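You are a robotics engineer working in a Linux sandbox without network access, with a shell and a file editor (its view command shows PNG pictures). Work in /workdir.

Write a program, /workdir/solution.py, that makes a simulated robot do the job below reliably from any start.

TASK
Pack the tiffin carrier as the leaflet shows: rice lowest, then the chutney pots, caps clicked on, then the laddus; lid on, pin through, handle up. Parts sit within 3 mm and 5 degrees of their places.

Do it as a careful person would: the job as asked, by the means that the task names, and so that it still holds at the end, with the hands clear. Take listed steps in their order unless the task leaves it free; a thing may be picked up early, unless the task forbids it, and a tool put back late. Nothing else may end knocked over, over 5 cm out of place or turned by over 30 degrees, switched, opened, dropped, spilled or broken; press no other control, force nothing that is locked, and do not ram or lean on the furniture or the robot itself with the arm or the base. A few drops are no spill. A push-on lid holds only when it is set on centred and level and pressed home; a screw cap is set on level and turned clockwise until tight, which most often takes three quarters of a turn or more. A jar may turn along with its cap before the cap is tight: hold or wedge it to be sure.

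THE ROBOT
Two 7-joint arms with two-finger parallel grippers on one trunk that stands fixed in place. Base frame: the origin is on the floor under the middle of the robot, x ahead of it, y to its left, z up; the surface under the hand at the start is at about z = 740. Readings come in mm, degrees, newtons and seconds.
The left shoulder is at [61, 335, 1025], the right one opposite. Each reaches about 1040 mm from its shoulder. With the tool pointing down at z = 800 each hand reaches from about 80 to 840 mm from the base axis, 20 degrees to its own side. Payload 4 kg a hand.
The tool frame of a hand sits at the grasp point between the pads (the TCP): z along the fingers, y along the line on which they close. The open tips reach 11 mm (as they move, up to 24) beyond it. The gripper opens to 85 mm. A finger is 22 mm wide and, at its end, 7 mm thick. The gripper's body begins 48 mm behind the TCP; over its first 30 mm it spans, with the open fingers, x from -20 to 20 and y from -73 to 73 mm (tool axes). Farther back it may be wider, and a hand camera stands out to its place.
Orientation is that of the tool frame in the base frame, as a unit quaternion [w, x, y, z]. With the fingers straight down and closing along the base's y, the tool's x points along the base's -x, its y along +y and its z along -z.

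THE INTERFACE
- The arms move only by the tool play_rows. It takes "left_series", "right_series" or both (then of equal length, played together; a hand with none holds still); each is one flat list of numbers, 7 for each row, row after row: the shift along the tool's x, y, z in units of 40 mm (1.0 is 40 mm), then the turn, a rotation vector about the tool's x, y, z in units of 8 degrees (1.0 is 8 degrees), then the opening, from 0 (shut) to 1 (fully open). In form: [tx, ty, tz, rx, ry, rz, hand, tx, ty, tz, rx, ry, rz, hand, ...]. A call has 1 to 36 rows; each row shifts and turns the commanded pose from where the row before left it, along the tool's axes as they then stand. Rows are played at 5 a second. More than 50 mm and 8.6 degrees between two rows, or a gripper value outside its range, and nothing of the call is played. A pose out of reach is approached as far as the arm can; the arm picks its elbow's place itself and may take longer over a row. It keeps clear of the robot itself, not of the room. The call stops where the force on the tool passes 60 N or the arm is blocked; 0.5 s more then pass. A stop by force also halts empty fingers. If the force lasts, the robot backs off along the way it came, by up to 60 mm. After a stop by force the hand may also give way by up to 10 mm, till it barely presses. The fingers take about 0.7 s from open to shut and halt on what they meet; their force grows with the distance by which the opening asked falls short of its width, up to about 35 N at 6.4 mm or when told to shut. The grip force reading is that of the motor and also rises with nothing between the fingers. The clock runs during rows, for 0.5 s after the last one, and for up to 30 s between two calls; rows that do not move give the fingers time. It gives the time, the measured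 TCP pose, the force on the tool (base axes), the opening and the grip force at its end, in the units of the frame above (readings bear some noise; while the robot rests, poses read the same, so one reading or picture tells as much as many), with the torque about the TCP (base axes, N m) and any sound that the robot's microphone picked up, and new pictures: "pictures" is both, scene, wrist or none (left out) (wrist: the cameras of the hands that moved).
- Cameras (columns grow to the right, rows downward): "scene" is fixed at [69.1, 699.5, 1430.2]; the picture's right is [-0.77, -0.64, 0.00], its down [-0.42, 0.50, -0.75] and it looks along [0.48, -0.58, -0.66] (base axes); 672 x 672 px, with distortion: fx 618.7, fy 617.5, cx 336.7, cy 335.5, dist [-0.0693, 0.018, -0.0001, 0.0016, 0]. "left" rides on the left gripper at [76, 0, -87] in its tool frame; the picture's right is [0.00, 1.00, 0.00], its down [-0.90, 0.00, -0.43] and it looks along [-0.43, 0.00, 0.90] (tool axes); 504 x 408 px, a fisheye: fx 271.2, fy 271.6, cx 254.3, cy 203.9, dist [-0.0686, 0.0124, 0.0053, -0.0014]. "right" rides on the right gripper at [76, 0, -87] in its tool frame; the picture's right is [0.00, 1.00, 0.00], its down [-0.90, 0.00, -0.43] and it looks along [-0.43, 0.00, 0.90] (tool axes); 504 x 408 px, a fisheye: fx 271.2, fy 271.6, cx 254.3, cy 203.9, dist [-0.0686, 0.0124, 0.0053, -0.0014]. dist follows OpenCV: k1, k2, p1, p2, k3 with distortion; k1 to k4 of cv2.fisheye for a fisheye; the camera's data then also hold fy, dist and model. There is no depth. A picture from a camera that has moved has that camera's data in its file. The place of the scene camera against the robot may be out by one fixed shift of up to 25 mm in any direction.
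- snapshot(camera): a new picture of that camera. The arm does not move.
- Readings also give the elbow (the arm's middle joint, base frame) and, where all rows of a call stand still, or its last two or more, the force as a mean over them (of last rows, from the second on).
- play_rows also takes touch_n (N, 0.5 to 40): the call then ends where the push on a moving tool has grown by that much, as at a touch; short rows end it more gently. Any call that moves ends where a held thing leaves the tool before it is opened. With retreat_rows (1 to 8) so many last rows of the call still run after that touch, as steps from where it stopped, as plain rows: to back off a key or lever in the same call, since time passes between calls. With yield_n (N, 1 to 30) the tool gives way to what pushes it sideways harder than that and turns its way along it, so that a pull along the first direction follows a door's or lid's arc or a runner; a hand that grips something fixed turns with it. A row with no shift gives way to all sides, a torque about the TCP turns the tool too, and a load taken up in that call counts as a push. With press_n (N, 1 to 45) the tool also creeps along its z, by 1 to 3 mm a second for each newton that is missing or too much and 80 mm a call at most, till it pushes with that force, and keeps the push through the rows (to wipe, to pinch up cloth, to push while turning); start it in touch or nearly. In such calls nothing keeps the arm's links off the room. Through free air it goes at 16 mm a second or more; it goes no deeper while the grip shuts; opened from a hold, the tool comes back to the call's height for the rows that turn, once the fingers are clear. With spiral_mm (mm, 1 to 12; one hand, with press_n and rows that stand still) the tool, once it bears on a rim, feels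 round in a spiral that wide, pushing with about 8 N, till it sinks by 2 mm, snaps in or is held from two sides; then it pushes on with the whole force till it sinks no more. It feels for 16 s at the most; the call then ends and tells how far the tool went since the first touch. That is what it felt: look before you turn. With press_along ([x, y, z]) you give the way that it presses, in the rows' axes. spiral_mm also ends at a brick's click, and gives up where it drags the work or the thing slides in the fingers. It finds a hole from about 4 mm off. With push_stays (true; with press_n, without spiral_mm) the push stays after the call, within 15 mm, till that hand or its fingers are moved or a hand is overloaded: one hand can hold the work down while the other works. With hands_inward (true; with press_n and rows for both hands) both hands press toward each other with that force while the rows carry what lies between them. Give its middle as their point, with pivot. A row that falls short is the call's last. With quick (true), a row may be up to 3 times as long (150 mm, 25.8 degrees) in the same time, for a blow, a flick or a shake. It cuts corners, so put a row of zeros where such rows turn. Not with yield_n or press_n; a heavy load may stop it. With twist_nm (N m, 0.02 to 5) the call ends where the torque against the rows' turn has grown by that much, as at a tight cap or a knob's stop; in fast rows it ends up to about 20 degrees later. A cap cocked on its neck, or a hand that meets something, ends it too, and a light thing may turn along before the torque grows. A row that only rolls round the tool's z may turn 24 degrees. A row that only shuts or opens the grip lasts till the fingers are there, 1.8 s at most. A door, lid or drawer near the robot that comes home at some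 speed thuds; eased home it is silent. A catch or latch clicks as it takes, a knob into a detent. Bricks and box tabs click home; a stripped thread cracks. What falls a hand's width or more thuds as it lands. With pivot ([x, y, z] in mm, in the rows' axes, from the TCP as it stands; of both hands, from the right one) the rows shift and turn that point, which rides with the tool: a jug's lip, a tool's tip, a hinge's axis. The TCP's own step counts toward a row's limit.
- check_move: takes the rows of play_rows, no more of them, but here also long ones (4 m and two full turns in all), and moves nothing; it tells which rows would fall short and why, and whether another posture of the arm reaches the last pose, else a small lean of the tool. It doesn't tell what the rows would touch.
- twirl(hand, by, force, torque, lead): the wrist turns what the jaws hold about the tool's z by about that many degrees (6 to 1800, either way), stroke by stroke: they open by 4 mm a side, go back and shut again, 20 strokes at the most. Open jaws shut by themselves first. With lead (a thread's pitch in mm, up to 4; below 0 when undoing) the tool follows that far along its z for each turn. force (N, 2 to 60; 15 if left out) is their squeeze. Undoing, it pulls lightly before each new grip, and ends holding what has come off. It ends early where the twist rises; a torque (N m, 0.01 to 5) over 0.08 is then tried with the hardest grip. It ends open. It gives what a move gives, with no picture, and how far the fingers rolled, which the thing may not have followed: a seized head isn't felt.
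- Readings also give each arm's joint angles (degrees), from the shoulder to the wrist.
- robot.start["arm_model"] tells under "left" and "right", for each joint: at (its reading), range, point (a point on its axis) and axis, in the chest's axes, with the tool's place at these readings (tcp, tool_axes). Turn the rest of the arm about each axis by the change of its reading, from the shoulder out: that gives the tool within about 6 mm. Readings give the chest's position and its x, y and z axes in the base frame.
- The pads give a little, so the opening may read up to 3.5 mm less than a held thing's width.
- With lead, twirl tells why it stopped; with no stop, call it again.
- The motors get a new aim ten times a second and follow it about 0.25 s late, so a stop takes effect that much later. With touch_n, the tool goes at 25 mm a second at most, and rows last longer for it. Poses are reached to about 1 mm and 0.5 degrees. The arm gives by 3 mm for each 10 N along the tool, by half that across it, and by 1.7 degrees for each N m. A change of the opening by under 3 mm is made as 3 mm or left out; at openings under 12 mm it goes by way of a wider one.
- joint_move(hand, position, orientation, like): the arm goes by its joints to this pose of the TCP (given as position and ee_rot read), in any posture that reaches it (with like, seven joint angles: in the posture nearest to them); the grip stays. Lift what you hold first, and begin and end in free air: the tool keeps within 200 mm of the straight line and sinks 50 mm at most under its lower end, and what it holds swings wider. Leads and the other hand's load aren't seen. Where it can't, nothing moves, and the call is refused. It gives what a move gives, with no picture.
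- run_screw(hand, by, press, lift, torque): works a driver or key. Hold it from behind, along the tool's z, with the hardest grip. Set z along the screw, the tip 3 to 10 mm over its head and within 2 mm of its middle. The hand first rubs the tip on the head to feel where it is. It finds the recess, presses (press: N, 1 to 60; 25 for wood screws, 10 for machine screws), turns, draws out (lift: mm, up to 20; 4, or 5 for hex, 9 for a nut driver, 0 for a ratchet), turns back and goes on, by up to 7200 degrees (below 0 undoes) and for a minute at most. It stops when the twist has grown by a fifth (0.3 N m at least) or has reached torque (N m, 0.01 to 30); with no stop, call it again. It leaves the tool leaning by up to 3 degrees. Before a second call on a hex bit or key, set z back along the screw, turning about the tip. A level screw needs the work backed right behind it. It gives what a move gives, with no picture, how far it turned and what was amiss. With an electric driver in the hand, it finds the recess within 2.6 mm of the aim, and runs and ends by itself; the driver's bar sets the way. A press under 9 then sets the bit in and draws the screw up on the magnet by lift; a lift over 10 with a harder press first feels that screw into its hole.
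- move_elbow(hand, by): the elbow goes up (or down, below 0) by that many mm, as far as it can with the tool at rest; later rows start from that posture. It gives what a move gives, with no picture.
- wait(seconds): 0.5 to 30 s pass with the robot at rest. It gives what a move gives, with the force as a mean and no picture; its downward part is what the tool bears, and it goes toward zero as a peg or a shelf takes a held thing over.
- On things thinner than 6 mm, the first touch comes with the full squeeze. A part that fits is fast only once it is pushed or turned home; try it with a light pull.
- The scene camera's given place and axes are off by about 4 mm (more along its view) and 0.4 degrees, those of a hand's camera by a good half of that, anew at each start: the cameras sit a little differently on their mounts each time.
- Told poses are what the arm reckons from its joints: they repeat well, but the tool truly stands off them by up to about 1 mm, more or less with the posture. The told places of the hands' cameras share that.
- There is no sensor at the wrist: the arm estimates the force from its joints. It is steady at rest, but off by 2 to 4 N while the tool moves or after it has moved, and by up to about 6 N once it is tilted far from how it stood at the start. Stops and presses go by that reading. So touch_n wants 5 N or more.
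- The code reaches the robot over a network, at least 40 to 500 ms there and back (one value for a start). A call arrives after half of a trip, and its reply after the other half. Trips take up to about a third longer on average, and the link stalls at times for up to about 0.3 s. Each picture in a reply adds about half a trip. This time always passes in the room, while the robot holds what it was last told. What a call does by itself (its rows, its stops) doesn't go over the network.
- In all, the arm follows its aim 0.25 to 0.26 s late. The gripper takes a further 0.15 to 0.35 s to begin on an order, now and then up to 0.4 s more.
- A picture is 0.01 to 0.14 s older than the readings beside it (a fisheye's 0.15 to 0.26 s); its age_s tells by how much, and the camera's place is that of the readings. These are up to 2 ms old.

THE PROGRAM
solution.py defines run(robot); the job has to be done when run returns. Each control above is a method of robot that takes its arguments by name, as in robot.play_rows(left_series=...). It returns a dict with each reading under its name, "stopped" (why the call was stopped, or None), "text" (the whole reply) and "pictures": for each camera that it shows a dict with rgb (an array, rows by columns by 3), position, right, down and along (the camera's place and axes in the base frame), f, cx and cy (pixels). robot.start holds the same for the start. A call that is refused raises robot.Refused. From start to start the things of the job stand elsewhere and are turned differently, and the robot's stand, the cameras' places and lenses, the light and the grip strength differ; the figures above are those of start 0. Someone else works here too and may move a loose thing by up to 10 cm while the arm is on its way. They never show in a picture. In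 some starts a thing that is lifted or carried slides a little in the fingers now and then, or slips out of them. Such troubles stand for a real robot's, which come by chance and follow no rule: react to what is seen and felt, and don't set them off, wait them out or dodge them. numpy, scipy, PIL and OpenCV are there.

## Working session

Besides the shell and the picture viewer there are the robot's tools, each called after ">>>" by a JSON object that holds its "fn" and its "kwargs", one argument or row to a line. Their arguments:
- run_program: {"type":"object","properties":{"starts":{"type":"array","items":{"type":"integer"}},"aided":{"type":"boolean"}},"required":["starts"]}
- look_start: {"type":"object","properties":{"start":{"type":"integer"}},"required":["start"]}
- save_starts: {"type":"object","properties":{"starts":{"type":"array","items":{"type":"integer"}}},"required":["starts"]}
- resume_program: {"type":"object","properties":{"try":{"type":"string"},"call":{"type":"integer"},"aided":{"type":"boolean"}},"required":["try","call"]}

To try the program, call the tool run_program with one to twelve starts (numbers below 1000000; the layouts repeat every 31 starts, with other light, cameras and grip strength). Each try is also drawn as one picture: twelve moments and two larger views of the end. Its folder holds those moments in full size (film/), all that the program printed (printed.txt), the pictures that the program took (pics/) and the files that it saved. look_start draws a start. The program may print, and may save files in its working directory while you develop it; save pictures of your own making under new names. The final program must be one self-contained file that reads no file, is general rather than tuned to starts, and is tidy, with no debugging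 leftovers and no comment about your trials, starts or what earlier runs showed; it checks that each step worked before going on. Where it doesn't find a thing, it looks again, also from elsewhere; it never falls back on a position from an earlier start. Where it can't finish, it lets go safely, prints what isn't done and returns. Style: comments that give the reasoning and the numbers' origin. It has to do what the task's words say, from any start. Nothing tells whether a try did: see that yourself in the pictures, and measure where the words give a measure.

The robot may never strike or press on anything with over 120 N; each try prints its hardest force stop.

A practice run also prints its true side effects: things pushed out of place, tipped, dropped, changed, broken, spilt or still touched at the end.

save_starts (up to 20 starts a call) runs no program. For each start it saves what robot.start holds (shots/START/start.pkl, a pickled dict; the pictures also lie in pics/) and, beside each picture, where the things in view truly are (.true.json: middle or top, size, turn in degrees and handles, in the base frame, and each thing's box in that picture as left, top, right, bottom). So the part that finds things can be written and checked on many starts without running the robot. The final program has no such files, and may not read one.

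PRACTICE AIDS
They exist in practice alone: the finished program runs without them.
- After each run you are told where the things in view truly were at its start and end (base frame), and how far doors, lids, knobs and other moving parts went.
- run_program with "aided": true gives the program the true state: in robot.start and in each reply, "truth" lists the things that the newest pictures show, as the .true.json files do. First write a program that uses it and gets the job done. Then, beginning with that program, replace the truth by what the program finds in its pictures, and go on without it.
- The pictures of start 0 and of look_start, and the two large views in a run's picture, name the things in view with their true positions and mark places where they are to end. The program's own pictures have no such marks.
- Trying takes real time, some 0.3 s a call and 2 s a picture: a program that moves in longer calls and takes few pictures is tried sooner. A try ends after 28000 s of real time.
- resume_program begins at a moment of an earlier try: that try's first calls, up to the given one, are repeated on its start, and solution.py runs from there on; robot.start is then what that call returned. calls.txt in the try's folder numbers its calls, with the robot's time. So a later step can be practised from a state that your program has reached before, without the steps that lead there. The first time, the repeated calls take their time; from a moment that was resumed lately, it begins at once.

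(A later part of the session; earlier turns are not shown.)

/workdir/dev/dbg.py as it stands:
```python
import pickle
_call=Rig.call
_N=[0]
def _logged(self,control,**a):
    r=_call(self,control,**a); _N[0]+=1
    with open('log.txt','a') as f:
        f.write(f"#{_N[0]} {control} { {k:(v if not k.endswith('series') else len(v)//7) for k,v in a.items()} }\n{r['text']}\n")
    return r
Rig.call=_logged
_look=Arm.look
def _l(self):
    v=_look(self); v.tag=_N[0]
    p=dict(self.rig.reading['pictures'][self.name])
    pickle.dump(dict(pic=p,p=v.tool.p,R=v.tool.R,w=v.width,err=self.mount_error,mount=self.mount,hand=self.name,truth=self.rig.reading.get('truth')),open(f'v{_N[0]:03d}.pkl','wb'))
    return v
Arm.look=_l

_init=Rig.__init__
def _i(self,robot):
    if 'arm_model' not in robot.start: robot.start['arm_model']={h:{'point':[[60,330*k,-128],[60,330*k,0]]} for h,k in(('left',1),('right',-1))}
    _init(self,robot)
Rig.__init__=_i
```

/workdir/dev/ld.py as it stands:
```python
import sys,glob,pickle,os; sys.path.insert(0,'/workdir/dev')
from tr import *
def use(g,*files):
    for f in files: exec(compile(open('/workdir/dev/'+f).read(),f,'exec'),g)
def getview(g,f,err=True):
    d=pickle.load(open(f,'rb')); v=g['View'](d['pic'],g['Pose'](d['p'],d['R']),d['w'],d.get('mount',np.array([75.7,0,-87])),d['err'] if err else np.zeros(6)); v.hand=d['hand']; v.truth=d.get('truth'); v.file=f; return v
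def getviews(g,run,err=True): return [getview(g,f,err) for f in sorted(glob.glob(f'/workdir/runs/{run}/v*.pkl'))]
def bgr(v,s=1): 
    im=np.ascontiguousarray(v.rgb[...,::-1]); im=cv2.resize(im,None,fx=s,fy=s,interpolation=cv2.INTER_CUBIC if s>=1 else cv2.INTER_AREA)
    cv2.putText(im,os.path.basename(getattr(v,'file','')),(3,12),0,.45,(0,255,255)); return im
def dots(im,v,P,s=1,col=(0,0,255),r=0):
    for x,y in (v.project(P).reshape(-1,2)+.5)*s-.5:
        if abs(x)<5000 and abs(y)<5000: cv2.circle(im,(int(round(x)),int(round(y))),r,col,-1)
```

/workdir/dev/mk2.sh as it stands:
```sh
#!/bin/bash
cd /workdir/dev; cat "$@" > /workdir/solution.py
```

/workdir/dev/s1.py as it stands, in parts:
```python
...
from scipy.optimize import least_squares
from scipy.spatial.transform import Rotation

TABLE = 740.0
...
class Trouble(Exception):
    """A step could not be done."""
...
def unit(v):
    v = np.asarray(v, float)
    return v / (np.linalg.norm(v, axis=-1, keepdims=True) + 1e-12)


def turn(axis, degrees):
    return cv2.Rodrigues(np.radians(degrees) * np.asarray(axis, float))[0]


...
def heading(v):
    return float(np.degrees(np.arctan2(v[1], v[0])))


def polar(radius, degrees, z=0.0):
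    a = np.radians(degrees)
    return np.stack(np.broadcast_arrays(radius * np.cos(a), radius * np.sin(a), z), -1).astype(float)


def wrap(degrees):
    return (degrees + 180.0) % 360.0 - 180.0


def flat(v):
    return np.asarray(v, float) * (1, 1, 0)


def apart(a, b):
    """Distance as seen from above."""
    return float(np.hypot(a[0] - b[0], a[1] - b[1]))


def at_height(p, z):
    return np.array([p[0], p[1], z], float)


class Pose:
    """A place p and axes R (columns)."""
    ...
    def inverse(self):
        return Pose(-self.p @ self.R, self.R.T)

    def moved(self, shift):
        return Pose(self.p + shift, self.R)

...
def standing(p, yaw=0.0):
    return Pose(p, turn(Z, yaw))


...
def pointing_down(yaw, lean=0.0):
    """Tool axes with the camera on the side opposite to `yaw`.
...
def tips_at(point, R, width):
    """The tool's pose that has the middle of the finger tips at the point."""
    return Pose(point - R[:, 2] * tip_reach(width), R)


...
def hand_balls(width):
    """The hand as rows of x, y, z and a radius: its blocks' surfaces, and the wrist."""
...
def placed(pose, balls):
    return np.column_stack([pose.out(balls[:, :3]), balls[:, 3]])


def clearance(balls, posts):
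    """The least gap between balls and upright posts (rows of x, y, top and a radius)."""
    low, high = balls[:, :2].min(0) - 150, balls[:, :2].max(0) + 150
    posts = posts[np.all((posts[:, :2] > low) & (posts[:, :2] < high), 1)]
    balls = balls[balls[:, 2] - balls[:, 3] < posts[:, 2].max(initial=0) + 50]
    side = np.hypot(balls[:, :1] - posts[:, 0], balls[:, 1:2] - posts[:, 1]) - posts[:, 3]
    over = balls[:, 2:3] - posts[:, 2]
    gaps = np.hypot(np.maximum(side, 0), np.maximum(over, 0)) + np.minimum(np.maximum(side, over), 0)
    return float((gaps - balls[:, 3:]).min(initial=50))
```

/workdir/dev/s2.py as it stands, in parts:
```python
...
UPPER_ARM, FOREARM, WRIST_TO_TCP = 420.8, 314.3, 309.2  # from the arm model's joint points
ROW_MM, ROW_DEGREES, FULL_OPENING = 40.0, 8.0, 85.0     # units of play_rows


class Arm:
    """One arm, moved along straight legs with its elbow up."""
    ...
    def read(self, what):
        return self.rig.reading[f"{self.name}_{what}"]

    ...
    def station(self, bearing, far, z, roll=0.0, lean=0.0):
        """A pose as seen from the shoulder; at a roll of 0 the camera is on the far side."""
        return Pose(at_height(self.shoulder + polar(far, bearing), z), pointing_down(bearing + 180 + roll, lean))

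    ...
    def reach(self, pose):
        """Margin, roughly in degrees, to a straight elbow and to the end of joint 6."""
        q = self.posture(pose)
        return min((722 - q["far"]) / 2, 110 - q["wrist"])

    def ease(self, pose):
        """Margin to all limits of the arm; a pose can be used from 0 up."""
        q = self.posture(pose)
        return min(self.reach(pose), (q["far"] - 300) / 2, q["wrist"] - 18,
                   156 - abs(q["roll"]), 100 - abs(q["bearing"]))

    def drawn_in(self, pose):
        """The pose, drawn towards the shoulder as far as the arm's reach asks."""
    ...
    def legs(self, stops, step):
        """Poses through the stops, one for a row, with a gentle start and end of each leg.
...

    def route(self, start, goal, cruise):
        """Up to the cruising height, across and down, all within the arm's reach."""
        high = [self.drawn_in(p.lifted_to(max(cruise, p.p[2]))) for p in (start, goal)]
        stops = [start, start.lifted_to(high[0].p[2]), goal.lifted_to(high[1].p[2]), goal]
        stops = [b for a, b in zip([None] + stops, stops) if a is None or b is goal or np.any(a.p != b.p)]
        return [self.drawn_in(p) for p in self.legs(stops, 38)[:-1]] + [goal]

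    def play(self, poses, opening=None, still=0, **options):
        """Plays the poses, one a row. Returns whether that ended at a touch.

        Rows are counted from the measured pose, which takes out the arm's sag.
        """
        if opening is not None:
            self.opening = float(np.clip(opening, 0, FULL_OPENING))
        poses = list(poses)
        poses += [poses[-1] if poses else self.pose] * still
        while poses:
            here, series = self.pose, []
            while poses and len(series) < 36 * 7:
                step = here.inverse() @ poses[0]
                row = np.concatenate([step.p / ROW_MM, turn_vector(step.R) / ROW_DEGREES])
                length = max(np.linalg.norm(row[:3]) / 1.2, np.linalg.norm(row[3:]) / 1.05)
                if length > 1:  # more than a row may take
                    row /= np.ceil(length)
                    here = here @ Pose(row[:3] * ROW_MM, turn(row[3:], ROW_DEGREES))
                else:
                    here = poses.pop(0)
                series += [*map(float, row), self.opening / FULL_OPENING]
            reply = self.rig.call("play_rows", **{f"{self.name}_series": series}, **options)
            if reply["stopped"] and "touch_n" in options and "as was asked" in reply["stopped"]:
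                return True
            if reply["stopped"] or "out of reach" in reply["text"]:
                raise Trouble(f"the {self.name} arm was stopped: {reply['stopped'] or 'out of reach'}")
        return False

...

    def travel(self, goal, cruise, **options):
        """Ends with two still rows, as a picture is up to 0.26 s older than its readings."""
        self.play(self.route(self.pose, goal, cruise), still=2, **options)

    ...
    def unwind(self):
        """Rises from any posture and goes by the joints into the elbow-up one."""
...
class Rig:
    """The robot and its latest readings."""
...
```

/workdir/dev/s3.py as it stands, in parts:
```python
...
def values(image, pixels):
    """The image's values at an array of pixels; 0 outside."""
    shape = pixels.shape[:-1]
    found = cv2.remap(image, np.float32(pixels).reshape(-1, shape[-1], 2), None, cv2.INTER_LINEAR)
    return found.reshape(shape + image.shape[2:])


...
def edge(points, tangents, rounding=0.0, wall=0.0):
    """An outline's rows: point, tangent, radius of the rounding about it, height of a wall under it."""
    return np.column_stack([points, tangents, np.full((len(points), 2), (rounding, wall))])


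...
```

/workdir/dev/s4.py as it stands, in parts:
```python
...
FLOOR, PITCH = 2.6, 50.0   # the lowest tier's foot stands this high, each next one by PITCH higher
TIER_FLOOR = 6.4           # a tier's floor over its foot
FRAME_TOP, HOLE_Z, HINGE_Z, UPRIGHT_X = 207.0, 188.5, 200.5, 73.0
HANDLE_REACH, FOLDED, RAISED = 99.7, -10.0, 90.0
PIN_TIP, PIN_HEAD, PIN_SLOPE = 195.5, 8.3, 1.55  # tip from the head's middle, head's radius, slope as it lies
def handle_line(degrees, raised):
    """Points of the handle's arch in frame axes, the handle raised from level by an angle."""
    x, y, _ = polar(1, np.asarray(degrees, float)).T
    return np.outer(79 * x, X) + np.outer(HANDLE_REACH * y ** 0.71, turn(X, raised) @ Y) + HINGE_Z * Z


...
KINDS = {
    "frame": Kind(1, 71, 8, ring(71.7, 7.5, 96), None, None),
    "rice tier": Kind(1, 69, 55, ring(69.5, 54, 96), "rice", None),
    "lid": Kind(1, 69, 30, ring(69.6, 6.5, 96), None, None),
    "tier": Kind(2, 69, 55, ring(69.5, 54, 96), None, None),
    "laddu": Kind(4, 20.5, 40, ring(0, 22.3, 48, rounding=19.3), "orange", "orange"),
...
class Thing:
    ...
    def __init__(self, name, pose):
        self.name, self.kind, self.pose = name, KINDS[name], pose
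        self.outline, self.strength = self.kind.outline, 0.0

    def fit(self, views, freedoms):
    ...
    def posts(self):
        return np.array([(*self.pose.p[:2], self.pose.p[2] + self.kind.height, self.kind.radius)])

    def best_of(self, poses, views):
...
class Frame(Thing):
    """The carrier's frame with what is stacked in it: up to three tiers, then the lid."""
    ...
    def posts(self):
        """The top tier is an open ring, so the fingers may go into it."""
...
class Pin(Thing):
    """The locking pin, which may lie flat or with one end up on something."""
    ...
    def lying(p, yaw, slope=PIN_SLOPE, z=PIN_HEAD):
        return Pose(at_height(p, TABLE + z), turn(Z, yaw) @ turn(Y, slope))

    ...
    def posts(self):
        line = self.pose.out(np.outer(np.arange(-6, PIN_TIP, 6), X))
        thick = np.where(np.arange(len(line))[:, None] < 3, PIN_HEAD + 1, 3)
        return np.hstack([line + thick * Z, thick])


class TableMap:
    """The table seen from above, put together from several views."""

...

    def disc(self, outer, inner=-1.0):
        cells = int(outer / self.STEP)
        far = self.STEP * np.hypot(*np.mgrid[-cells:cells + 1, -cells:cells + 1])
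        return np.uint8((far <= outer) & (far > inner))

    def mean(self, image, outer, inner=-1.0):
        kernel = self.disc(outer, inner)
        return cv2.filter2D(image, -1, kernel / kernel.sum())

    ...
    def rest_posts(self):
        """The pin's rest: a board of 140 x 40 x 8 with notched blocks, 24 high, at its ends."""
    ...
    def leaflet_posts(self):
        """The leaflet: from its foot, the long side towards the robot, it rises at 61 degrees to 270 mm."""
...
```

>>> {"fn": "run_program", "kwargs": {
  "starts": [9,19],
  "aided": true
}}

```text
start 9: the program ran to its end; ended at 52 s after 28 calls; force stops 0; side effects: none; picture: runs/021_start9/film.png
truly, at the start (base frame, mm): tiffin frame middle [596.0, 58.0, 843.0], turned 87.0 degrees; rice tier middle [454.0, 295.0, 767.0], turned 41.0 degrees; tiffin tier middle [682.0, 288.0, 767.0], turned -86.0 degrees; tiffin tier middle [669.0, 470.0, 767.0], turned -101.0 degrees; chutney pot middle [439.0, -108.0, 755.0], turned -165.0 degrees; chutney pot middle [758.0, 61.0, 755.0], turned 157.0 degrees; chutney pot middle [430.0, -368.0, 755.0], turned -113.0 degrees; laddu middle [750.0, -71.0, 759.0], turned 29.0 degrees; laddu middle [457.0, -178.0, 759.0], turned -15.0 degrees; laddu middle [539.0, -292.0, 759.0], turned 89.0 degrees; laddu middle [658.0, -298.0, 759.0], turned 146.0 degrees; tiffin lid middle [479.0, 517.0, 755.0], turned 83.0 degrees; locking pin middle [833.0, -163.0, 746.0], turned -105.0 degrees; blue pot cap middle [800.0, -302.0, 745.0], turned 13.0 degrees; blue pot cap middle [439.0, 49.0, 745.0], turned 103.0 degrees; blue pot cap middle [440.0, -282.0, 745.0], turned 133.0 degrees
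truly, at the end (base frame, mm): tiffin frame middle [597.0, 59.0, 843.0], turned -103.0 degrees; rice tier middle [454.0, 295.0, 767.0], turned 41.0 degrees; tiffin tier middle [682.0, 288.0, 767.0], turned -86.0 degrees; tiffin tier middle [669.0, 470.0, 767.0], turned -101.0 degrees; chutney pot middle [439.0, -108.0, 755.0], turned -165.0 degrees; chutney pot middle [758.0, 61.0, 755.0], turned 157.0 degrees; chutney pot middle [430.0, -368.0, 755.0], turned -113.0 degrees; laddu middle [750.0, -71.0, 759.0], turned 29.0 degrees; laddu middle [457.0, -178.0, 759.0], turned -15.0 degrees; laddu middle [539.0, -292.0, 759.0], turned 89.0 degrees; laddu middle [658.0, -298.0, 759.0], turned 146.0 degrees; tiffin lid middle [479.0, 517.0, 755.0], turned 83.0 degrees; locking pin middle [833.0, -163.0, 746.0], turned -105.0 degrees; blue pot cap middle [800.0, -302.0, 745.0], turned 13.0 degrees; blue pot cap middle [439.0, 49.0, 745.0], turned 103.0 degrees; blue pot cap middle [440.0, -282.0, 745.0], turned 133.0 degrees
   frame [596.0, 58.0, 843.0] 87.0 0 [740.0, 947.0] F [-0.7, -0.8, 1.0] [0.09, -0.29, -0.04] w 85.3
left (170, -1, 270, 5.2717361850729105)
   frame [596.0, 58.0, 843.0] 87.0 0 [740.0, 947.0] F [-0.7, -1.8, 1.1] [0.13, -0.11, -0.07] w 24.8
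touch False
   frame [596.0, 58.0, 844.0] 87.0 0 [740.0, 947.0] F [-0.9, 0.7, 1.9] [-0.06, -0.09, 0.07] w 2.8
   frame [596.0, 58.0, 863.0] 87.0 0 [759.0, 967.0] F [-0.2, -1.1, -0.4] [-0.12, -0.04, -0.19] w 2.8
way 170
   frame [597.0, 58.0, 863.0] -103.0 0 [759.0, 967.0] F [-1.1, 0.0, -0.9] [0.12, -0.15, -0.05] w 2.8
touch True [ 0.894124   -0.30328054  0.66349853]
   frame [597.0, 58.0, 844.0] -103.0 0 [740.0, 947.0] F [-0.6, -0.7, 0.5] [-0.04, -0.13, 0.14] w 2.8
   frame [597.0, 59.0, 843.0] -103.0 0 [740.0, 947.0] F [-1.3, -0.6, 0.5] [-0.07, -0.31, -0.14] w 20.0
want [596.  58. 740.] -103.00000000000001

start 19: the program ran to its end; ended at 57 s after 28 calls; force stops 0; side effects: none; picture: runs/021_start19/film.png
truly, at the start (base frame, mm): tiffin frame middle [536.0, 0.0, 843.0], turned 0.0 degrees; rice tier middle [475.0, 174.0, 767.0], turned -80.0 degrees; tiffin tier middle [682.0, 184.0, 767.0], turned -85.0 degrees; tiffin tier middle [649.0, 376.0, 767.0], turned -100.0 degrees; chutney pot middle [436.0, -124.0, 755.0], turned 177.0 degrees; chutney pot middle [612.0, -402.0, 755.0], turned 158.0 degrees; chutney pot middle [438.0, -389.0, 755.0], turned 132.0 degrees; laddu middle [489.0, -477.0, 759.0], turned 91.0 degrees; laddu middle [720.0, -69.0, 759.0], turned -122.0 degrees; laddu middle [600.0, -140.0, 759.0], turned 160.0 degrees; laddu middle [852.0, -141.0, 759.0], turned -75.0 degrees; tiffin lid middle [463.0, 365.0, 755.0], turned -86.0 degrees; locking pin middle [540.0, -266.0, 746.0], turned 20.0 degrees; blue pot cap middle [678.0, 6.0, 745.0], turned -172.0 degrees; blue pot cap middle [467.0, -247.0, 745.0], turned -76.0 degrees; blue pot cap middle [528.0, -362.0, 745.0], turned -110.0 degrees
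truly, at the end (base frame, mm): tiffin frame middle [535.0, 0.0, 843.0], turned 170.0 degrees; rice tier middle [475.0, 174.0, 767.0], turned -80.0 degrees; tiffin tier middle [682.0, 184.0, 767.0], turned -85.0 degrees; tiffin tier middle [649.0, 376.0, 767.0], turned -100.0 degrees; chutney pot middle [436.0, -124.0, 755.0], turned 177.0 degrees; chutney pot middle [612.0, -402.0, 755.0], turned 158.0 degrees; chutney pot middle [438.0, -389.0, 755.0], turned 132.0 degrees; laddu middle [489.0, -477.0, 759.0], turned 91.0 degrees; laddu middle [720.0, -69.0, 759.0], turned -122.0 degrees; laddu middle [600.0, -140.0, 759.0], turned 160.0 degrees; laddu middle [852.0, -141.0, 759.0], turned -75.0 degrees; tiffin lid middle [463.0, 365.0, 755.0], turned -86.0 degrees; locking pin middle [540.0, -266.0, 746.0], turned 20.0 degrees; blue pot cap middle [678.0, 6.0, 745.0], turned -172.0 degrees; blue pot cap middle [467.0, -247.0, 745.0], turned -76.0 degrees; blue pot cap middle [528.0, -362.0, 745.0], turned -110.0 degrees
   frame [536.0, 0.0, 843.0] 0.0 0 [740.0, 947.0] F [0.8, -1.1, -1.6] [0.06, 0.03, -0.1] w 85.2
right (170, 1, 90, np.float64(17.21780517225136))
   frame [536.0, 0.0, 843.0] 0.0 0 [740.0, 947.0] F [0.2, 2.1, 0.5] [-0.22, 0.05, 0.0] w 24.4
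touch False
   frame [535.0, 0.0, 844.0] 0.0 0 [740.0, 947.0] F [1.5, 1.9, -0.6] [-0.2, 0.17, 0.06] w 2.8
   frame [537.0, 0.0, 863.0] 0.0 1 [759.0, 968.0] F [2.2, 0.3, -3.8] [-0.07, 0.16, -0.07] w 2.8
way 170
   frame [535.0, 1.0, 863.0] 170.0 1 [759.0, 968.0] F [1.8, 0.9, -2.8] [0.05, 0.35, -0.01] w 2.8
touch True [-0.2137567  -0.54843326 -0.23650147]
   frame [535.0, 0.0, 844.0] 170.0 0 [740.0, 948.0] F [0.4, 0.9, -2.0] [-0.16, 0.28, 0.02] w 2.8
   frame [535.0, 0.0, 843.0] 170.0 0 [740.0, 947.0] F [1.2, -0.6, -1.6] [0.05, 0.06, -0.02] w 20.0
want [536.   0. 740.] 170.0
```

```bash
cd /workdir/dev
cat > plan3.py <<'E'
from ld import *
use(globals(),'s1.py','s3.py','s4.py')
H=dict(tier=(26,3.5,18,42,13),lid=(50,27,45,25,8),pot=(64,46,51,22,7),cap=(72,52.5,58,8,3.6),laddu=(60,39,46,20,8))
def grip(name,lean,side=0):
    o,w,r,z,d=H[name]; R=pointing_down(0,lean); tips=np.array([0,side*67.3,z])+d*R[:,2]
    tips[2]=max(tips[2],1.5+11*abs(R[2,0])); return tips_at(tips,R,w)
def clear(name,stacked,p,yaw,lean,k,others,side=0):
    F=Frame('frame',standing(0*Z),stacked); posts=np.vstack([F.posts()]+others)
    T=standing(p,yaw)@grip(name,lean,side); up=FRAME_TOP+10-p[2]; inward=-unit(flat(p))
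    return min(clearance(placed(T.moved(h*Z+k*max(h-6,0)*inward),hand_balls(w)),posts) for h in np.linspace(0,up,14) for w in (H[name][2],))
if __name__=='__main__':
  out={}
  for name,st,r,z,slots,oth in(('pot',2,36.5,59,(90,210,330),(30,23)),('cap',2,36.5,81,(90,210,330),(11,26.5)),('laddu',3,40,109,(45,135,225,315),(40,20.5))):
    for s in slots:
        if s in(330,135,315): continue
        others=[[(*polar(r,o)[:2],z+oth[0],oth[1])] for o in slots if o!=s]
        print(name,s)
        for lean in(-35,-25,-20,-15,-10,-5,5,15,25,35):
            row=[]
            for d in range(0,360,15):
                if abs(wrap(d-(180 if lean<0 else 0)))>45 and abs(lean)>5: continue
                c=[clear(name,st,polar(r,s,z),s+d,lean,k,others) for k in(0,.15,.3)]
                if max(c)>2: row.append(f"{wrap(d-180):.0f}:"+'/'.join(f'{x:.0f}' for x in c))
            if row: print('  lean',lean,' '.join(row))
  for st in (0,2):
    print('tier',st)
    for lean in(-35,-25,-15,0,15,25):
        row=[]
        for a in range(-60,61,10):
            c=clear('tier',st,np.array([0,0,FLOOR+50*st]),a,lean,0,[],-1)
            if c>2: row.append(f'{a}:{c:.0f}')
        print('  lean',lean,' '.join(row))
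  print('lid',[(lean,min(round(clear('lid',3,np.array([0,0,153.]),a,lean,0,[])) for a in range(0,360,15))) for lean in(-35,-25,-15,0,15,25)])
E
time python3 plan3.py
```

```text
pot 90
  lean -35 0:3/3/3
  lean -25 0:3/3/3
  lean -20 0:3/3/3
  lean -15 0:3/3/3
  lean 5 -180:5/3/3
  lean 15 -180:3/3/3
  lean 25 -180:3/3/3
  lean 35 -180:3/3/3
pot 210
  lean -25 0:6/5/4 15:3/3/3
  lean -20 0:8/8/8 15:3/3/3
  lean -15 0:8/8/8 15:2/2/2
  lean -10 -15:3/3/3 0:8/8/8
  lean -5 -15:3/3/3 0:3/3/3
  lean 5 -180:3/3/1
cap 90
  lean -35 0:3/2/2
  lean -25 0:2/2/2
  lean -20 0:2/2/2
  lean -15 0:2/2/2
  lean -10 0:2/2/2
  lean -5 0:4/3/2
  lean 5 -180:4/3/2
  lean 15 -180:2/2/2
  lean 25 -180:2/2/2
  lean 35 -180:3/2/2
cap 210
  lean -25 0:5/5/5
  lean -20 0:7/7/7
  lean -15 0:7/7/7
  lean -10 0:7/7/7
  lean -5 0:3/3/3
  lean 5 -180:3/3/2
laddu 45
  lean -20 0:2/2/2
  lean -15 0:2/2/2
  lean 15 -180:2/2/2
laddu 225
  lean -20 0:2/2/2
  lean -15 0:2/2/2
  lean 15 -180:2/2/2
tier 0
  lean -35 -60:3 -50:9 -40:19 -30:20 -20:20 -10:18 0:11
  lean -25 -30:8 -20:20 -10:21 0:16 10:5
  lean -15 -30:5 -20:16 -10:22 0:22 10:12
  lean 0 -10:3 0:11 10:23 20:17 30:4
  lean 15 -10:2 0:10 10:22 20:22 30:22 40:19 50:9 60:3
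  lean 25 -10:5 0:16 10:21 20:21 30:21 40:21 50:21 60:14
tier 2
  lean -35 -60:13 -50:21 -40:21 -30:21 -20:21 -10:18 0:14 10:3
  lean -25 -60:14 -50:22 -40:22 -30:22 -20:22 -10:22 0:22 10:17 20:13 30:7
  lean -15 -60:15 -50:23 -40:23 -30:23 -20:23 -10:23 0:23 10:23 20:23 30:20 40:11 50:3
  lean 0 -60:8 -50:19 -40:25 -30:25 -20:25 -10:25 0:25 10:25 20:25 30:25 40:25 50:19 60:8
  lean 15 -50:3 -40:11 -30:20 -20:23 -10:23 0:23 10:23 20:23 30:23 40:23 50:23 60:15
  lean 25 -30:7 -20:13 -10:17 0:22 10:22 20:22 30:22 40:22 50:22 60:14
lid [(-35, 5), (-25, 10), (-15, 14), (0, 19), (15, 14), (25, 10)]
real	1m32.223s
user	1m11.581s
sys	0m20.785s
```

```bash
cd /workdir/dev && cat > plan4.py <<'E'
from plan3 import *
slots=(45,135,225,315)
for s in (45,225):
    others=[[(*polar(40,o)[:2],109+t,r) for t,r in((27,20.5),(35,16),(40,9))] for o in slots if o!=s]
    print('laddu',s)
    for lean in(-35,-30,-25,-20,-15,-10,-5,5,10,15,25,35):
        row=[]
        for d in (-15,-8,0,8,15,165,172,180,188,195):
            if abs(wrap(d-(180 if lean<0 else 0)))>45: continue
            c=clear('laddu',3,polar(40,s,109),s+d,lean,0,others)
            if c>1.5: row.append(f"{wrap(d-180):.0f}:{c:.0f}")
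        if row: print('  lean',lean,' '.join(row))
E
python3 plan4.py
cat > plan5.py <<'E'
from plan3 import *
use(globals(),'s2.py')
class R0:
    reading={'chest position':[0,0,1024.5],'arm_model':{h:{'point':[[61,335*k,-128],[60,330*k,0]]} for h,k in(('left',1),('right',-1))}}
A=Arm(R0,'right')
def f(name,p,opts):
    return [(standing(p,yaw)@grip(name,lean,side),FRAME_TOP+10-p[2]) for yaw,lean,side in opts]
OPS={}
for s in(210,330): OPS[f'pot{s}']=f('pot',polar(36.5,s,59),[(s+180,l,0) for l in(-10,-15,-25)])
OPS['pot90']=f('pot',polar(36.5,90,59),[(270,l,0) for l in(-15,-25,-35)]+[(90,l,0) for l in(5,15,25)])
for s in(45,135,225,315): OPS[f'lad{s}']=f('laddu',polar(40,s,109),[(s+180,l,0) for l in(-15,-25)]+[(s,15,0)])
Gp=Pose((0,0,0),turn(Y,PIN_SLOPE)).inverse()@tips_at(np.array([-2,0,-1.6]),pointing_down(0,30),16.6)
def pinop(): return [Pose((x,0,HOLE_Z),turn(Z,180))@Gp for x in(91,74.5+PIN_TIP+12)]
def hop(yaw,lean,roll): return [tips_at(handle_line([90],a)[0]+9*R[:,2],R,11) for a in(-10,40,90) for R in[turn(X,roll)@pointing_down(yaw,lean)]]
print('a*   '+' '.join(f'{k:>6}' for k in list(OPS)+['pin','handle','all']))
for a in range(0,360,15):
    row=[]
    def maxD(ok): 
        good=[D for D in range(400,800,10) if ok(standing(at_height(A.shoulder+polar(D,20),TABLE),200-a))]
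        return max(good) if good else 0
    for k,o in OPS.items(): row.append(maxD(lambda F:any(min(A.ease(F@T),A.ease((F@T).moved(up*Z)))>=0 for T,up in o)))
    row.append(maxD(lambda F:min(A.ease(F@T) for T in pinop())>=0))
    row.append(maxD(lambda F:any(min(A.ease(F@T) for T in hop(y,l,r))>=0 for y in(0,180) for l in(0,-20,20) for r in(0,-20,20))))
    print(f'{a:4d} '+' '.join(f'{x:6d}' for x in row+[min(row)]))
E
python3 plan5.py
```

```text
laddu 45
  lean -25 -15:2 -8:3 0:3 8:2
  lean -20 -15:2 -8:4 0:5
  lean -15 -15:2 -8:4 0:2
  lean -10 -15:2 -8:4
  lean -5 -15:2 -8:2
  lean 5 165:2 172:2
  lean 10 172:4
  lean 15 172:4 -180:2
  lean 25 172:3 -180:3 -172:2
laddu 225
  lean -25 -15:2 -8:3 0:3 8:2
  lean -20 -15:2 -8:4 0:5
  lean -15 -15:2 -8:4 0:2
  lean -10 -15:2 -8:4
  lean -5 -15:2 -8:2
  lean 5 165:2 172:2
  lean 10 172:4
  lean 15 -180:2
a*   pot210 pot330  pot90  lad45 lad135 lad225 lad315    pin handle    all
   0    760    650    670    630    740    740    630      0    750      0
  15    770    650    660    620    720    760    640    790    780    620
  30    770    650    670    610    690    770    650    790    790    610
  45    770    660    670    610    670    770    670    790    790    610
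  60    760    670    670    610    650    770    690    790    790    610
  75    740    690    670    620    640    760    720    650    780    620
  90    720    720    670    630    630    740    740    510    750    510
 105    690    740    670    640    620    720    760      0    780      0
 120    670    760    670    650    610    690    770      0    790      0
 135    660    770    670    670    610    670    770      0    790      0
 150    650    770    670    690    610    650    770      0    790      0
 165    650    770    660    720    620    640    760      0    780      0
 180    650    760    670    740    630    630    740      0    750      0
 195      0    740    710    760    640    620    720      0    780      0
 210      0    720    750    770    650    610    690      0    780      0
 225      0    690    780    770    670    610    670      0    760      0
 240    650    670    790    770    690    610    650      0    740      0
 255    650    660    790    760    720    620    640      0    710      0
 270    650    650    790    740    740    630    630    510    690    510
 285    660    650    790    720    760    640    620    650    710    620
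 300    670    650    790    690    770    650    610    790    740    610
 315    690      0    780    670    770    670    610    790    760      0
 330    720      0    750    650    770    690    610    790    780      0
 345    740      0    710    640    760    720    620    790    780      0
```

```bash
cd /workdir/dev
python3 - <<'E'
s=open('s1.py').read()
a=s.index('def clearance')
s=s[:a]+'''def clearance(balls, obstacles):
    """The least gap, up to 20, between balls and obstacles.

    An obstacle is made of upright posts: rows of x, y, the top's height and a radius.
    """
    least, low = 20.0, balls[:, 2] - balls[:, 3]
    for posts in obstacles:
        middle = posts[:, :2].mean(0)
        extent = (np.linalg.norm(posts[:, :2] - middle, axis=1) + posts[:, 3]).max() + least
        near = balls[(low < posts[:, 2].max() + least)
                     & (np.linalg.norm(balls[:, :2] - middle, axis=1) - balls[:, 3] < extent)]
        if len(near):
            side, over = cdist(near[:, :2], posts[:, :2]) - posts[:, 3], near[:, 2:3] - posts[:, 2]
            gaps = np.where((side > 0) & (over > 0), np.sqrt(side * side + over * over), np.maximum(side, over))
            least = min(least, (gaps - near[:, 3:]).min())
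    return float(least)


'''
s=s.replace("from scipy.spatial.transform","from scipy.spatial.distance import cdist\nfrom scipy.spatial.transform")
open('s1.py','w').write(s)

s=open('s2.py').read()
a=s.index('    def route('); b=s.index('    def play(')
s=s[:a]+'''    def ascent(self, pose, slant=False, top=CRUISE):
        """Poses from this one up to a height, upright or slanting with the tool, drawn in to stay in reach."""
        back = slant * flat(pose.R[:, 2]) / pose.R[2, 2]
        rise = max(top - pose.p[2], 0)
        heights = [h for h in (5, 15, *range(35, 300, 25)) if h < rise - 4] + [rise]
        return [pose] + [self.drawn_in(pose.moved(h * Z + max(h - 15, 0) * back)) for h in heights]

    def crossing(self, start, goal):
        return [self.drawn_in(p) for p in self.legs([start, goal], 36)[:-1]] + [goal]

'''+s[b:]
a=s.index('    def travel('); b=s.index('    def grip(')
s=s[:a]+'''    def travel(self, *stops, top=CRUISE, **options):
        """Rises, crosses to the first stop and goes on through the others.

        Two still rows end it, as a picture is up to 0.26 s older than its readings.
        """
        up = self.ascent(self.pose, top=top)
        self.play(up[1:] + self.crossing(up[-1], stops[0]) + list(stops[1:]), still=2, **options)

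'''+s[b:]
s=s.replace('''# units of play_rows
''','''# units of play_rows
CRUISE = TABLE + 280  # here a held tier, 53 mm under the TCP, passes 20 mm over the frame
''')
open('s2.py','w').write(s)

s=open('s4.py').read()
s=s.replace('''        self.name, self.kind, self.pose = name, KINDS[name], pose
''','''        self.name, self.kind, self.pose = name, KINDS[name], pose
        self.shape = name.split()[-1]
''')
s=s.replace('''        return np.array([(*self.pose.p[:2], self.pose.p[2] + self.kind.height, self.kind.radius)])
''','''        steps = {"laddu": ((27, 20.5), (35, 16), (40, 9)), "lid": ((13, 69), (30, 14))}
        return placed(self.pose, np.array([(0, 0, *step) for step in
                                           steps.get(self.name, [(self.kind.height, self.kind.radius)])]))

    def underside(self):
        """Balls, in the thing's own axes, that stand for it while it is carried."""
        return np.array([(*p, 0) for p in polar(self.kind.radius, np.arange(0, 360, 10))])
''')
s=s.replace('''        return np.hstack([line + thick * Z, thick])
''','''        return np.hstack([line + thick * Z, thick])

    def underside(self):
        return np.array([(x, 0, 0, PIN_HEAD if x < 12 else 2.5) for x in np.arange(-6, PIN_TIP, 6)])
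''')
open('s4.py','w').write(s)
E
cat > s5.py <<'E'


# ---------------------------------------------------------------- planning

Step = namedtuple("Step", "name place")                      # the place of the thing's foot, in frame axes
Hold = namedtuple("Hold", "tool opening width release")      # the tool's pose in the thing's axes; openings
Fitting = namedtuple("Fitting", "hold place entry")          # a way into the frame: from place + entry to place
Stand = namedtuple("Stand", "arm thing hold pose slant")     # a thing's pose at which an arm can take or leave it

POT_SLOTS = {"green pot": 90, "red pot": 210, "white pot": 330}  # as in the leaflet's view from above
STEPS = [Step("rice tier", FLOOR * Z), Step("tier", (FLOOR + PITCH) * Z),
         *(Step(name, polar(36.5, slot, FLOOR + PITCH + TIER_FLOOR)) for name, slot in POT_SLOTS.items()),
         *(Step("cap", polar(36.5, slot, FLOOR + PITCH + TIER_FLOOR + 22)) for slot in POT_SLOTS.values()),
         Step("tier", (FLOOR + 2 * PITCH) * Z),
         *(Step("laddu", polar(40, slot, FLOOR + 2 * PITCH + TIER_FLOOR)) for slot in (45, 135, 225, 315)),
         Step("lid", (FLOOR + 3 * PITCH) * Z), Step("pin", np.array([91.5, 0, HOLE_Z]))]

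# The point that the pads close on, how far it lies behind their tips, the
# opening on the way in, the thing's width there, and the opening to let go.
GRIPS = {"tier": ((0, 67.3, 42), 13, 26, 3.5, 18), "lid": ((0, 0, 25), 8, 50, 27, 45),
         "pot": ((0, 0, 22), 7, 64, 46, 51), "cap": ((0, 0, 8), 3.6, 72, 52.5, 58),
         "laddu": ((0, 0, 20), 8, 60, 39, 46), "frame": ((UPRIGHT_X, -15, 188), 13, 24, 3, 20)}


def make_hold(point, R, depth, opening, width, release):
    """The hold is raised as far as it takes to keep the fingers 1.2 mm off the table."""
    tool = tips_at(point + depth * R[:, 2], R, width)
    lowest = tool.out(hand_balls(round(width))[:, :3])[:, 2].min()
    return Hold(tool.moved(max(1.2 - lowest, 0) * Z), opening, width, release)


def round_hold(shape, lean, side=1):
    point, *sizes = GRIPS[shape]
    return make_hold(np.multiply(point, (1, side, 1)), pointing_down(0, lean), *sizes)


def pin_hold(along, yaw, lean, roll=0):
    """A hold on the head or, further along, on the shaft; the roll is about the pin."""
    pin = Pin.lying(0 * X, 0).moved(-TABLE * Z)
    sizes = (4, 30, 16.6, 28) if along < 12 else (4, 15, 4.6, 15)
    hold = make_hold(pin.out(along * X), turn(X, roll) @ pointing_down(yaw, lean), *sizes)
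    return hold._replace(tool=pin.inverse() @ hold.tool)


@lru_cache(None)
def table_holds(shape):
    """Holds for moving a thing about on the table, the surest first."""
    if shape == "frame":
        # An upright's faces are pinched beside the handle's hinge.
        point, *sizes = GRIPS[shape]
        return [make_hold(np.add(np.multiply(point, (x, 1, 1)), 0.2 * lean * Y), turn(X, lean) @ pointing_down(yaw), *sizes)
                for lean in (0, 20) for x in (1, -1) for yaw in (90, 270)]
    if shape == "pin":
        # A pin that lies far off and across the arm can only be reached with a roll, which the head is too low for.
        ways = [(0, lean, 0) for lean in (0, 15, 30, 40)] + [(along, lean, 0) for along in (30, 75) for lean in (0, 25)]
        ways += [(30, 15, 10), (30, 0, 15), (30, 0, 22)]
        return [pin_hold(along, yaw, a, b) for along, lean, roll in ways for yaw in (0, 180)
                for a in {lean, -lean} for b in {roll, -roll}]
    return [round_hold(shape, lean, side) for lean in (0, -15, -25, 15, -35, 25, -42)
            for side in ((1, -1) if shape == "tier" else (1,))]


def fittings(step):
    """The ways to bring the step's thing to its place, the roomiest first.

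    They were found by testing the hand's shape against the frame, the tier
    and the neighbours; each leaves 3 mm or more. Fingers close along the
    tier's wall, and the wrist leans to the middle to miss the uprights.
    """
    shape, slot = step.name.split()[-1], heading(step.place)
    if shape == "pin":
        # The lean keeps the hand behind the head and off the upright.
        entry = (UPRIGHT_X + 14 + PIN_TIP - step.place[0]) * X
        return [Fitting(pin_hold(-4, 0, 30), standing(step.place, 180), entry)]
    if shape == "tier":
        # Held on the side away from the handle, with the camera towards one upright or the other.
        ways = [(90 + side * (90 - yaw), lean, side) for side in (-1, 1)
                for yaw, lean in ((12, 0), (-8, -15), (-15, -25), (22, 15), (-28, -35), (25, 25))]
    elif shape == "lid":
        ways = [(yaw, lean, 1) for lean in (0, -15, -25, -35) for yaw in range(0, 360, 45)]
    elif shape == "laddu":
        skew = -8 * np.sign(step.place[0] * step.place[1])
        ways = [(slot + 180 + skew / 2, -20, 1), (slot + 180 + skew, -11, 1), (slot + skew, 11, 1)]
    elif step.place[1] > 0:
        ways = [(slot, 6, 1), (slot + 180, -15, 1), (slot + 180, -25, 1)]
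    else:
        ways = [(slot + 180, lean, 1) for lean in (-15, -10, -22)]
    return [Fitting(round_hold(shape, lean, side), standing(step.place, yaw), (FRAME_TOP + 10 - step.place[2]) * Z)
            for yaw, lean, side in ways]


FITTINGS = [fittings(step) for step in STEPS]


def fitting_ease(arm, frame_pose, fitting):
    tool = fitting.place @ fitting.hold.tool
    return min(arm.ease(frame_pose @ tool), arm.ease(frame_pose @ tool.moved(fitting.entry)))


def handle_grasp(frame_pose, R, raised):
    """The pads hold the handle's 11 mm grip 9 mm behind their tips."""
    return frame_pose @ tips_at(handle_line([90], raised)[0] + 9 * R[:, 2], R, 11)


def handle_ways(arms, frame_pose):
    """Arms and tool axes (in frame axes) that can swing the handle up, the most upright first."""
    for (roll, lean), arm, yaw in product(((0, 0), (20, 0), (-20, 0), (0, 20), (0, -20)), arms, (0, 180)):
        R = turn(X, roll) @ pointing_down(yaw, lean)
        if all(arm.ease(handle_grasp(frame_pose, R, raised).moved(over * Z)) > 1
               for raised, over in ((FOLDED, 0), (FOLDED, 45), (40, 0), (RAISED, 20))):
            yield arm, R


class Scene:
    """What stands on the table, and where the arms can take and leave things."""

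    def __init__(self, table, things, arms):
        self.table, self.arms = table, arms
        self.frame = next(t for t in things if t.name == "frame")
        self.loose = [t for t in things if t is not self.frame]
        self.fixtures = [posts for posts in (table.rest_posts(), table.leaflet_posts()) if len(posts)]

    def obstacles(self, *but):
        return self.fixtures + [t.posts() for t in (self.frame, *self.loose) if t not in but]

    def top(self, thing):
        """The TCP's height for carrying the thing. The frame need only clear the tiers."""
        return TABLE + 272 if thing is self.frame else CRUISE

    def room(self, stand, obstacles):
        """The least gap on the way up from a stand. What the load starts on or beside doesn't count."""
        arm, thing, hold = stand[:3]
        load = placed(hold.tool.inverse(), thing.underside())
        least = 20
        for n, pose in enumerate(arm.ascent(stand.pose @ hold.tool, stand.slant, self.top(thing))):
            least = min(least, clearance(arm.balls(pose, hold.opening), obstacles))
            if n > 2:
                least = min(least, clearance(placed(pose, load), obstacles) + 2)
            if least < 3:
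                break
        return least

    def best_stand(self, stands, enough=12):
        """The first of the stands with enough room, else the roomiest with 3 mm, else None."""
        best, most = None, 3
        for stand in stands:
            for slant in (False, True)[:1 + (stand.hold.tool.R[2, 2] > -0.99)]:
                room = self.room(stand._replace(slant=slant), self.obstacles(stand.thing))
                if room > most:
                    best, most = stand._replace(slant=slant), room + 1
                if room >= enough:
                    return best
        return best

    def stands(self, arm, thing, hold, pose):
        """The stands within reach for a thing at a pose, the easiest first. Round things may be taken from any side."""
        poses = [pose] if thing.shape in ("frame", "pin") else [standing(pose.p, yaw) for yaw in range(0, 360, 12)]
        rated = [(arm.ease(pose @ hold.tool), n) for n, pose in enumerate(poses)]
        return [Stand(arm, thing, hold, poses[n], False) for ease, n in sorted(rated, reverse=True) if ease > 1]

    def usable(self, number, frame_pose, least=1):
        return [(arm, fitting) for fitting in FITTINGS[number] for arm in self.arms
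                if fitting_ease(arm, frame_pose, fitting) > least]

    def direct_way(self, number, places):
        """A stand at one of the places (thing, pose) and a fitting that go together, or None."""
        options = [(fitting, stand) for arm, fitting in self.usable(number, self.frame.pose)
                   for thing, pose in places for stand in self.stands(arm, thing, fitting.hold, pose)]
        stand = self.best_stand(stand for _, stand in options)
        return stand and (stand, next(f for f, s in options if s.hold is stand.hold))

    def gaps(self, obstacles):
        """For each cell of the table's map, its distance to the nearest obstacle or edge."""
        free = self.table.on_table.copy()
        for x, y, _, radius in np.vstack(obstacles):
            row, column = self.table.cells(np.array([x, y]))
            cv2.circle(free, (int(column), int(row)), int(radius / self.table.STEP), 0, -1)
        return cv2.distanceTransform(free, cv2.DIST_L2, 5) * self.table.STEP

    def free_poses(self, thing, arm, kept=()):
        """Poses for the thing on free table, roomy ones in the arm's easy reach first."""
        frame = np.array([(*self.frame.pose.p, 150)])  # the hand needs this much round the frame's middle
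        gaps = self.gaps([*self.obstacles(thing), frame, *kept])
        points, rated = self.table.grid[::7, ::7].reshape(-1, 3), []
        points = points[gaps[::7, ::7].ravel() > thing.kind.radius + 12]
        for yaw in range(0, 360, 30) if thing.shape == "pin" else (0,):
            balls = placed(standing(0 * Z, yaw), thing.underside())
            gap = (gaps[self.table.cells(points[:, None] + balls[:, :3])] - balls[:, 3]).min(1)
            merit = np.minimum(gap, 50) - np.abs(np.linalg.norm(flat(points - arm.shoulder), axis=1) - 500) / 8
            rated += [(m, p, yaw) for m, p, g in zip(merit, points, gap) if g > 12]
        rated.sort(key=lambda r: -r[0])
        return [Pin.lying(p, yaw) if thing.shape == "pin" else standing(p) for _, p, yaw in rated[:150]]

    def free_stand(self, arm, thing, hold, near, kept=(), then=None):
        """Where the arm can leave a thing that it holds, near an arm and fit for the step `then`, or None."""
        for pose in self.free_poses(thing, near, kept):
            stand = self.best_stand(self.stands(arm, thing, hold, pose)[:5])
            if stand and (then is None or self.direct_way(then, [(thing, pose)])):
                return stand

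    def way_aside(self, thing, kept=(), then=None):
        """Stands to take a thing and to leave it on free table, or None."""
        take = self.best_stand((stand for hold in table_holds(thing.shape) for arm in self.arms
                                for stand in self.stands(arm, thing, hold, thing.pose)), enough=8)
        packers = [arm for arm, _ in self.usable(then, self.frame.pose)] if then is not None else []
        if take:
            near = packers[0] if packers and take.arm not in packers else take.arm
            leave = self.free_stand(take.arm, thing, take.hold, near, kept, then)
            return leave and (take, leave)

    def suits(self, frame_pose, done, least):
        """Whether the steps to come can be done with the frame there, each by the arm on its things' side."""
        for number in range(done, len(STEPS)):
            big = KINDS[STEPS[number].name].radius > 50
            alike = [t.pose.p for t in self.loose if (t.kind.radius > 50) == big] or [frame_pose.p]
            arm = min(self.arms, key=lambda a: apart(a.shoulder, np.mean(alike, 0)))
            if not any(fitting_ease(arm, frame_pose, fitting) > least for fitting in FITTINGS[number]):
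                return False
        return any(handle_ways(self.arms, frame_pose))

    def in_the_way(self, p):
        return [t for t in self.loose if clearance(np.array([(*p, 71)]), [t.posts()]) < 12]

    def frame_goal(self, done):
        """The pose for the frame that suits all steps and takes the least work."""
        here, gaps = self.frame.pose, self.gaps(self.fixtures)
        points = np.vstack([here.p, self.table.grid[::5, ::5][gaps[::5, ::5] > 78]])
        cost = np.linalg.norm(points - here.p, axis=1) / 100
        for thing in self.loose:
            posts = thing.posts()
            gap = (cdist(points[:, :2], posts[:, :2]) - posts[:, 3]).min(1) - 71
            # Things in the way must be moved first, and near ones are hard to take.
            cost += (gap < 12) * (6 if thing.kind.radius > 50 else 3) + np.clip((60 - gap) / 30, 0, 1.6)
        yaws = here.yaw + np.array(sorted(range(-180, 180, 10), key=abs))
        for p in points[np.argsort(cost)]:
            # No fitting for the slots nearest to the arm reaches further than 660 mm.
            if min(apart(p, arm.shoulder) for arm in self.arms) < 660:
                for yaw in yaws:
                    if self.suits(standing(p, yaw), done, 4):
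                        return standing(p, yaw)
        raise Trouble("there is no place for the frame within reach")

    def frame_way(self, goal):
        """Stands to take the frame and leave it at the goal, or turned as near to that as one hold allows."""
        takes = [self.best_stand(self.stands(arm, self.frame, hold, self.frame.pose))
                 for hold in table_holds("frame") for arm in self.arms]
        for short in sorted(range(-150, 180, 30), key=abs):
            for take in filter(None, takes):
                leave = self.best_stand(self.stands(take.arm, self.frame, take.hold, standing(goal.p, goal.yaw + short)))
                if leave:
                    return take, leave
        raise Trouble("the frame can't be reached")
E
python3 - <<'E'
s=open('/workdir/dev/s4.py').read()
s=s.replace('''    def disc(self, outer, inner=-1.0):''','''    def cells(self, points):
        """The map's index of each point."""
        steps = np.round((points[..., :2] - self.grid[0, 0, :2]) / self.STEP).astype(int)
        return tuple(np.clip(steps[..., i], 0, self.bare.shape[i] - 1) for i in (0, 1))

    def disc(self, outer, inner=-1.0):''')
open('/workdir/dev/s4.py','w').write(s)
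E
cat > e16.py <<'E'
def run(robot):
    rig=Rig(robot)
    for a in rig.arms: a.unwind()
    views={a:[] for a in rig.arms}
    def look(a,*st,**k): a.travel(*st,**k); views[a].append(a.look())
    for a in (rig.left,rig.right):
        for b,r,roll,lean in ((22,380,0,-20),(22,600,0,-20),(-18,600,0,-20),(-18,380,0,-20),(0,500,100,0),(0,500,-100,0)):
            look(a,a.station(b*a.side,r,1040,-roll*a.side*-1,lean))
        a.travel(a.parking)
    m=TableMap(views[rig.left]+views[rig.right])
    for a in rig.arms:
        st=[s for s in (a.station(62*a.side,r,1040,0,-20) for r in (600,380)) if m.on_table[m.cells(s.p)]]
        for s in st: look(a,s)
        if st: a.travel(a.parking)
    print(len(views[rig.left]),len(views[rig.right]))
E
./mk2.sh s1.py s2.py s3.py s4.py s5.py dbg.py e16.py; cd ..; python3 -c "import solution"
```

```text
(no output)
```

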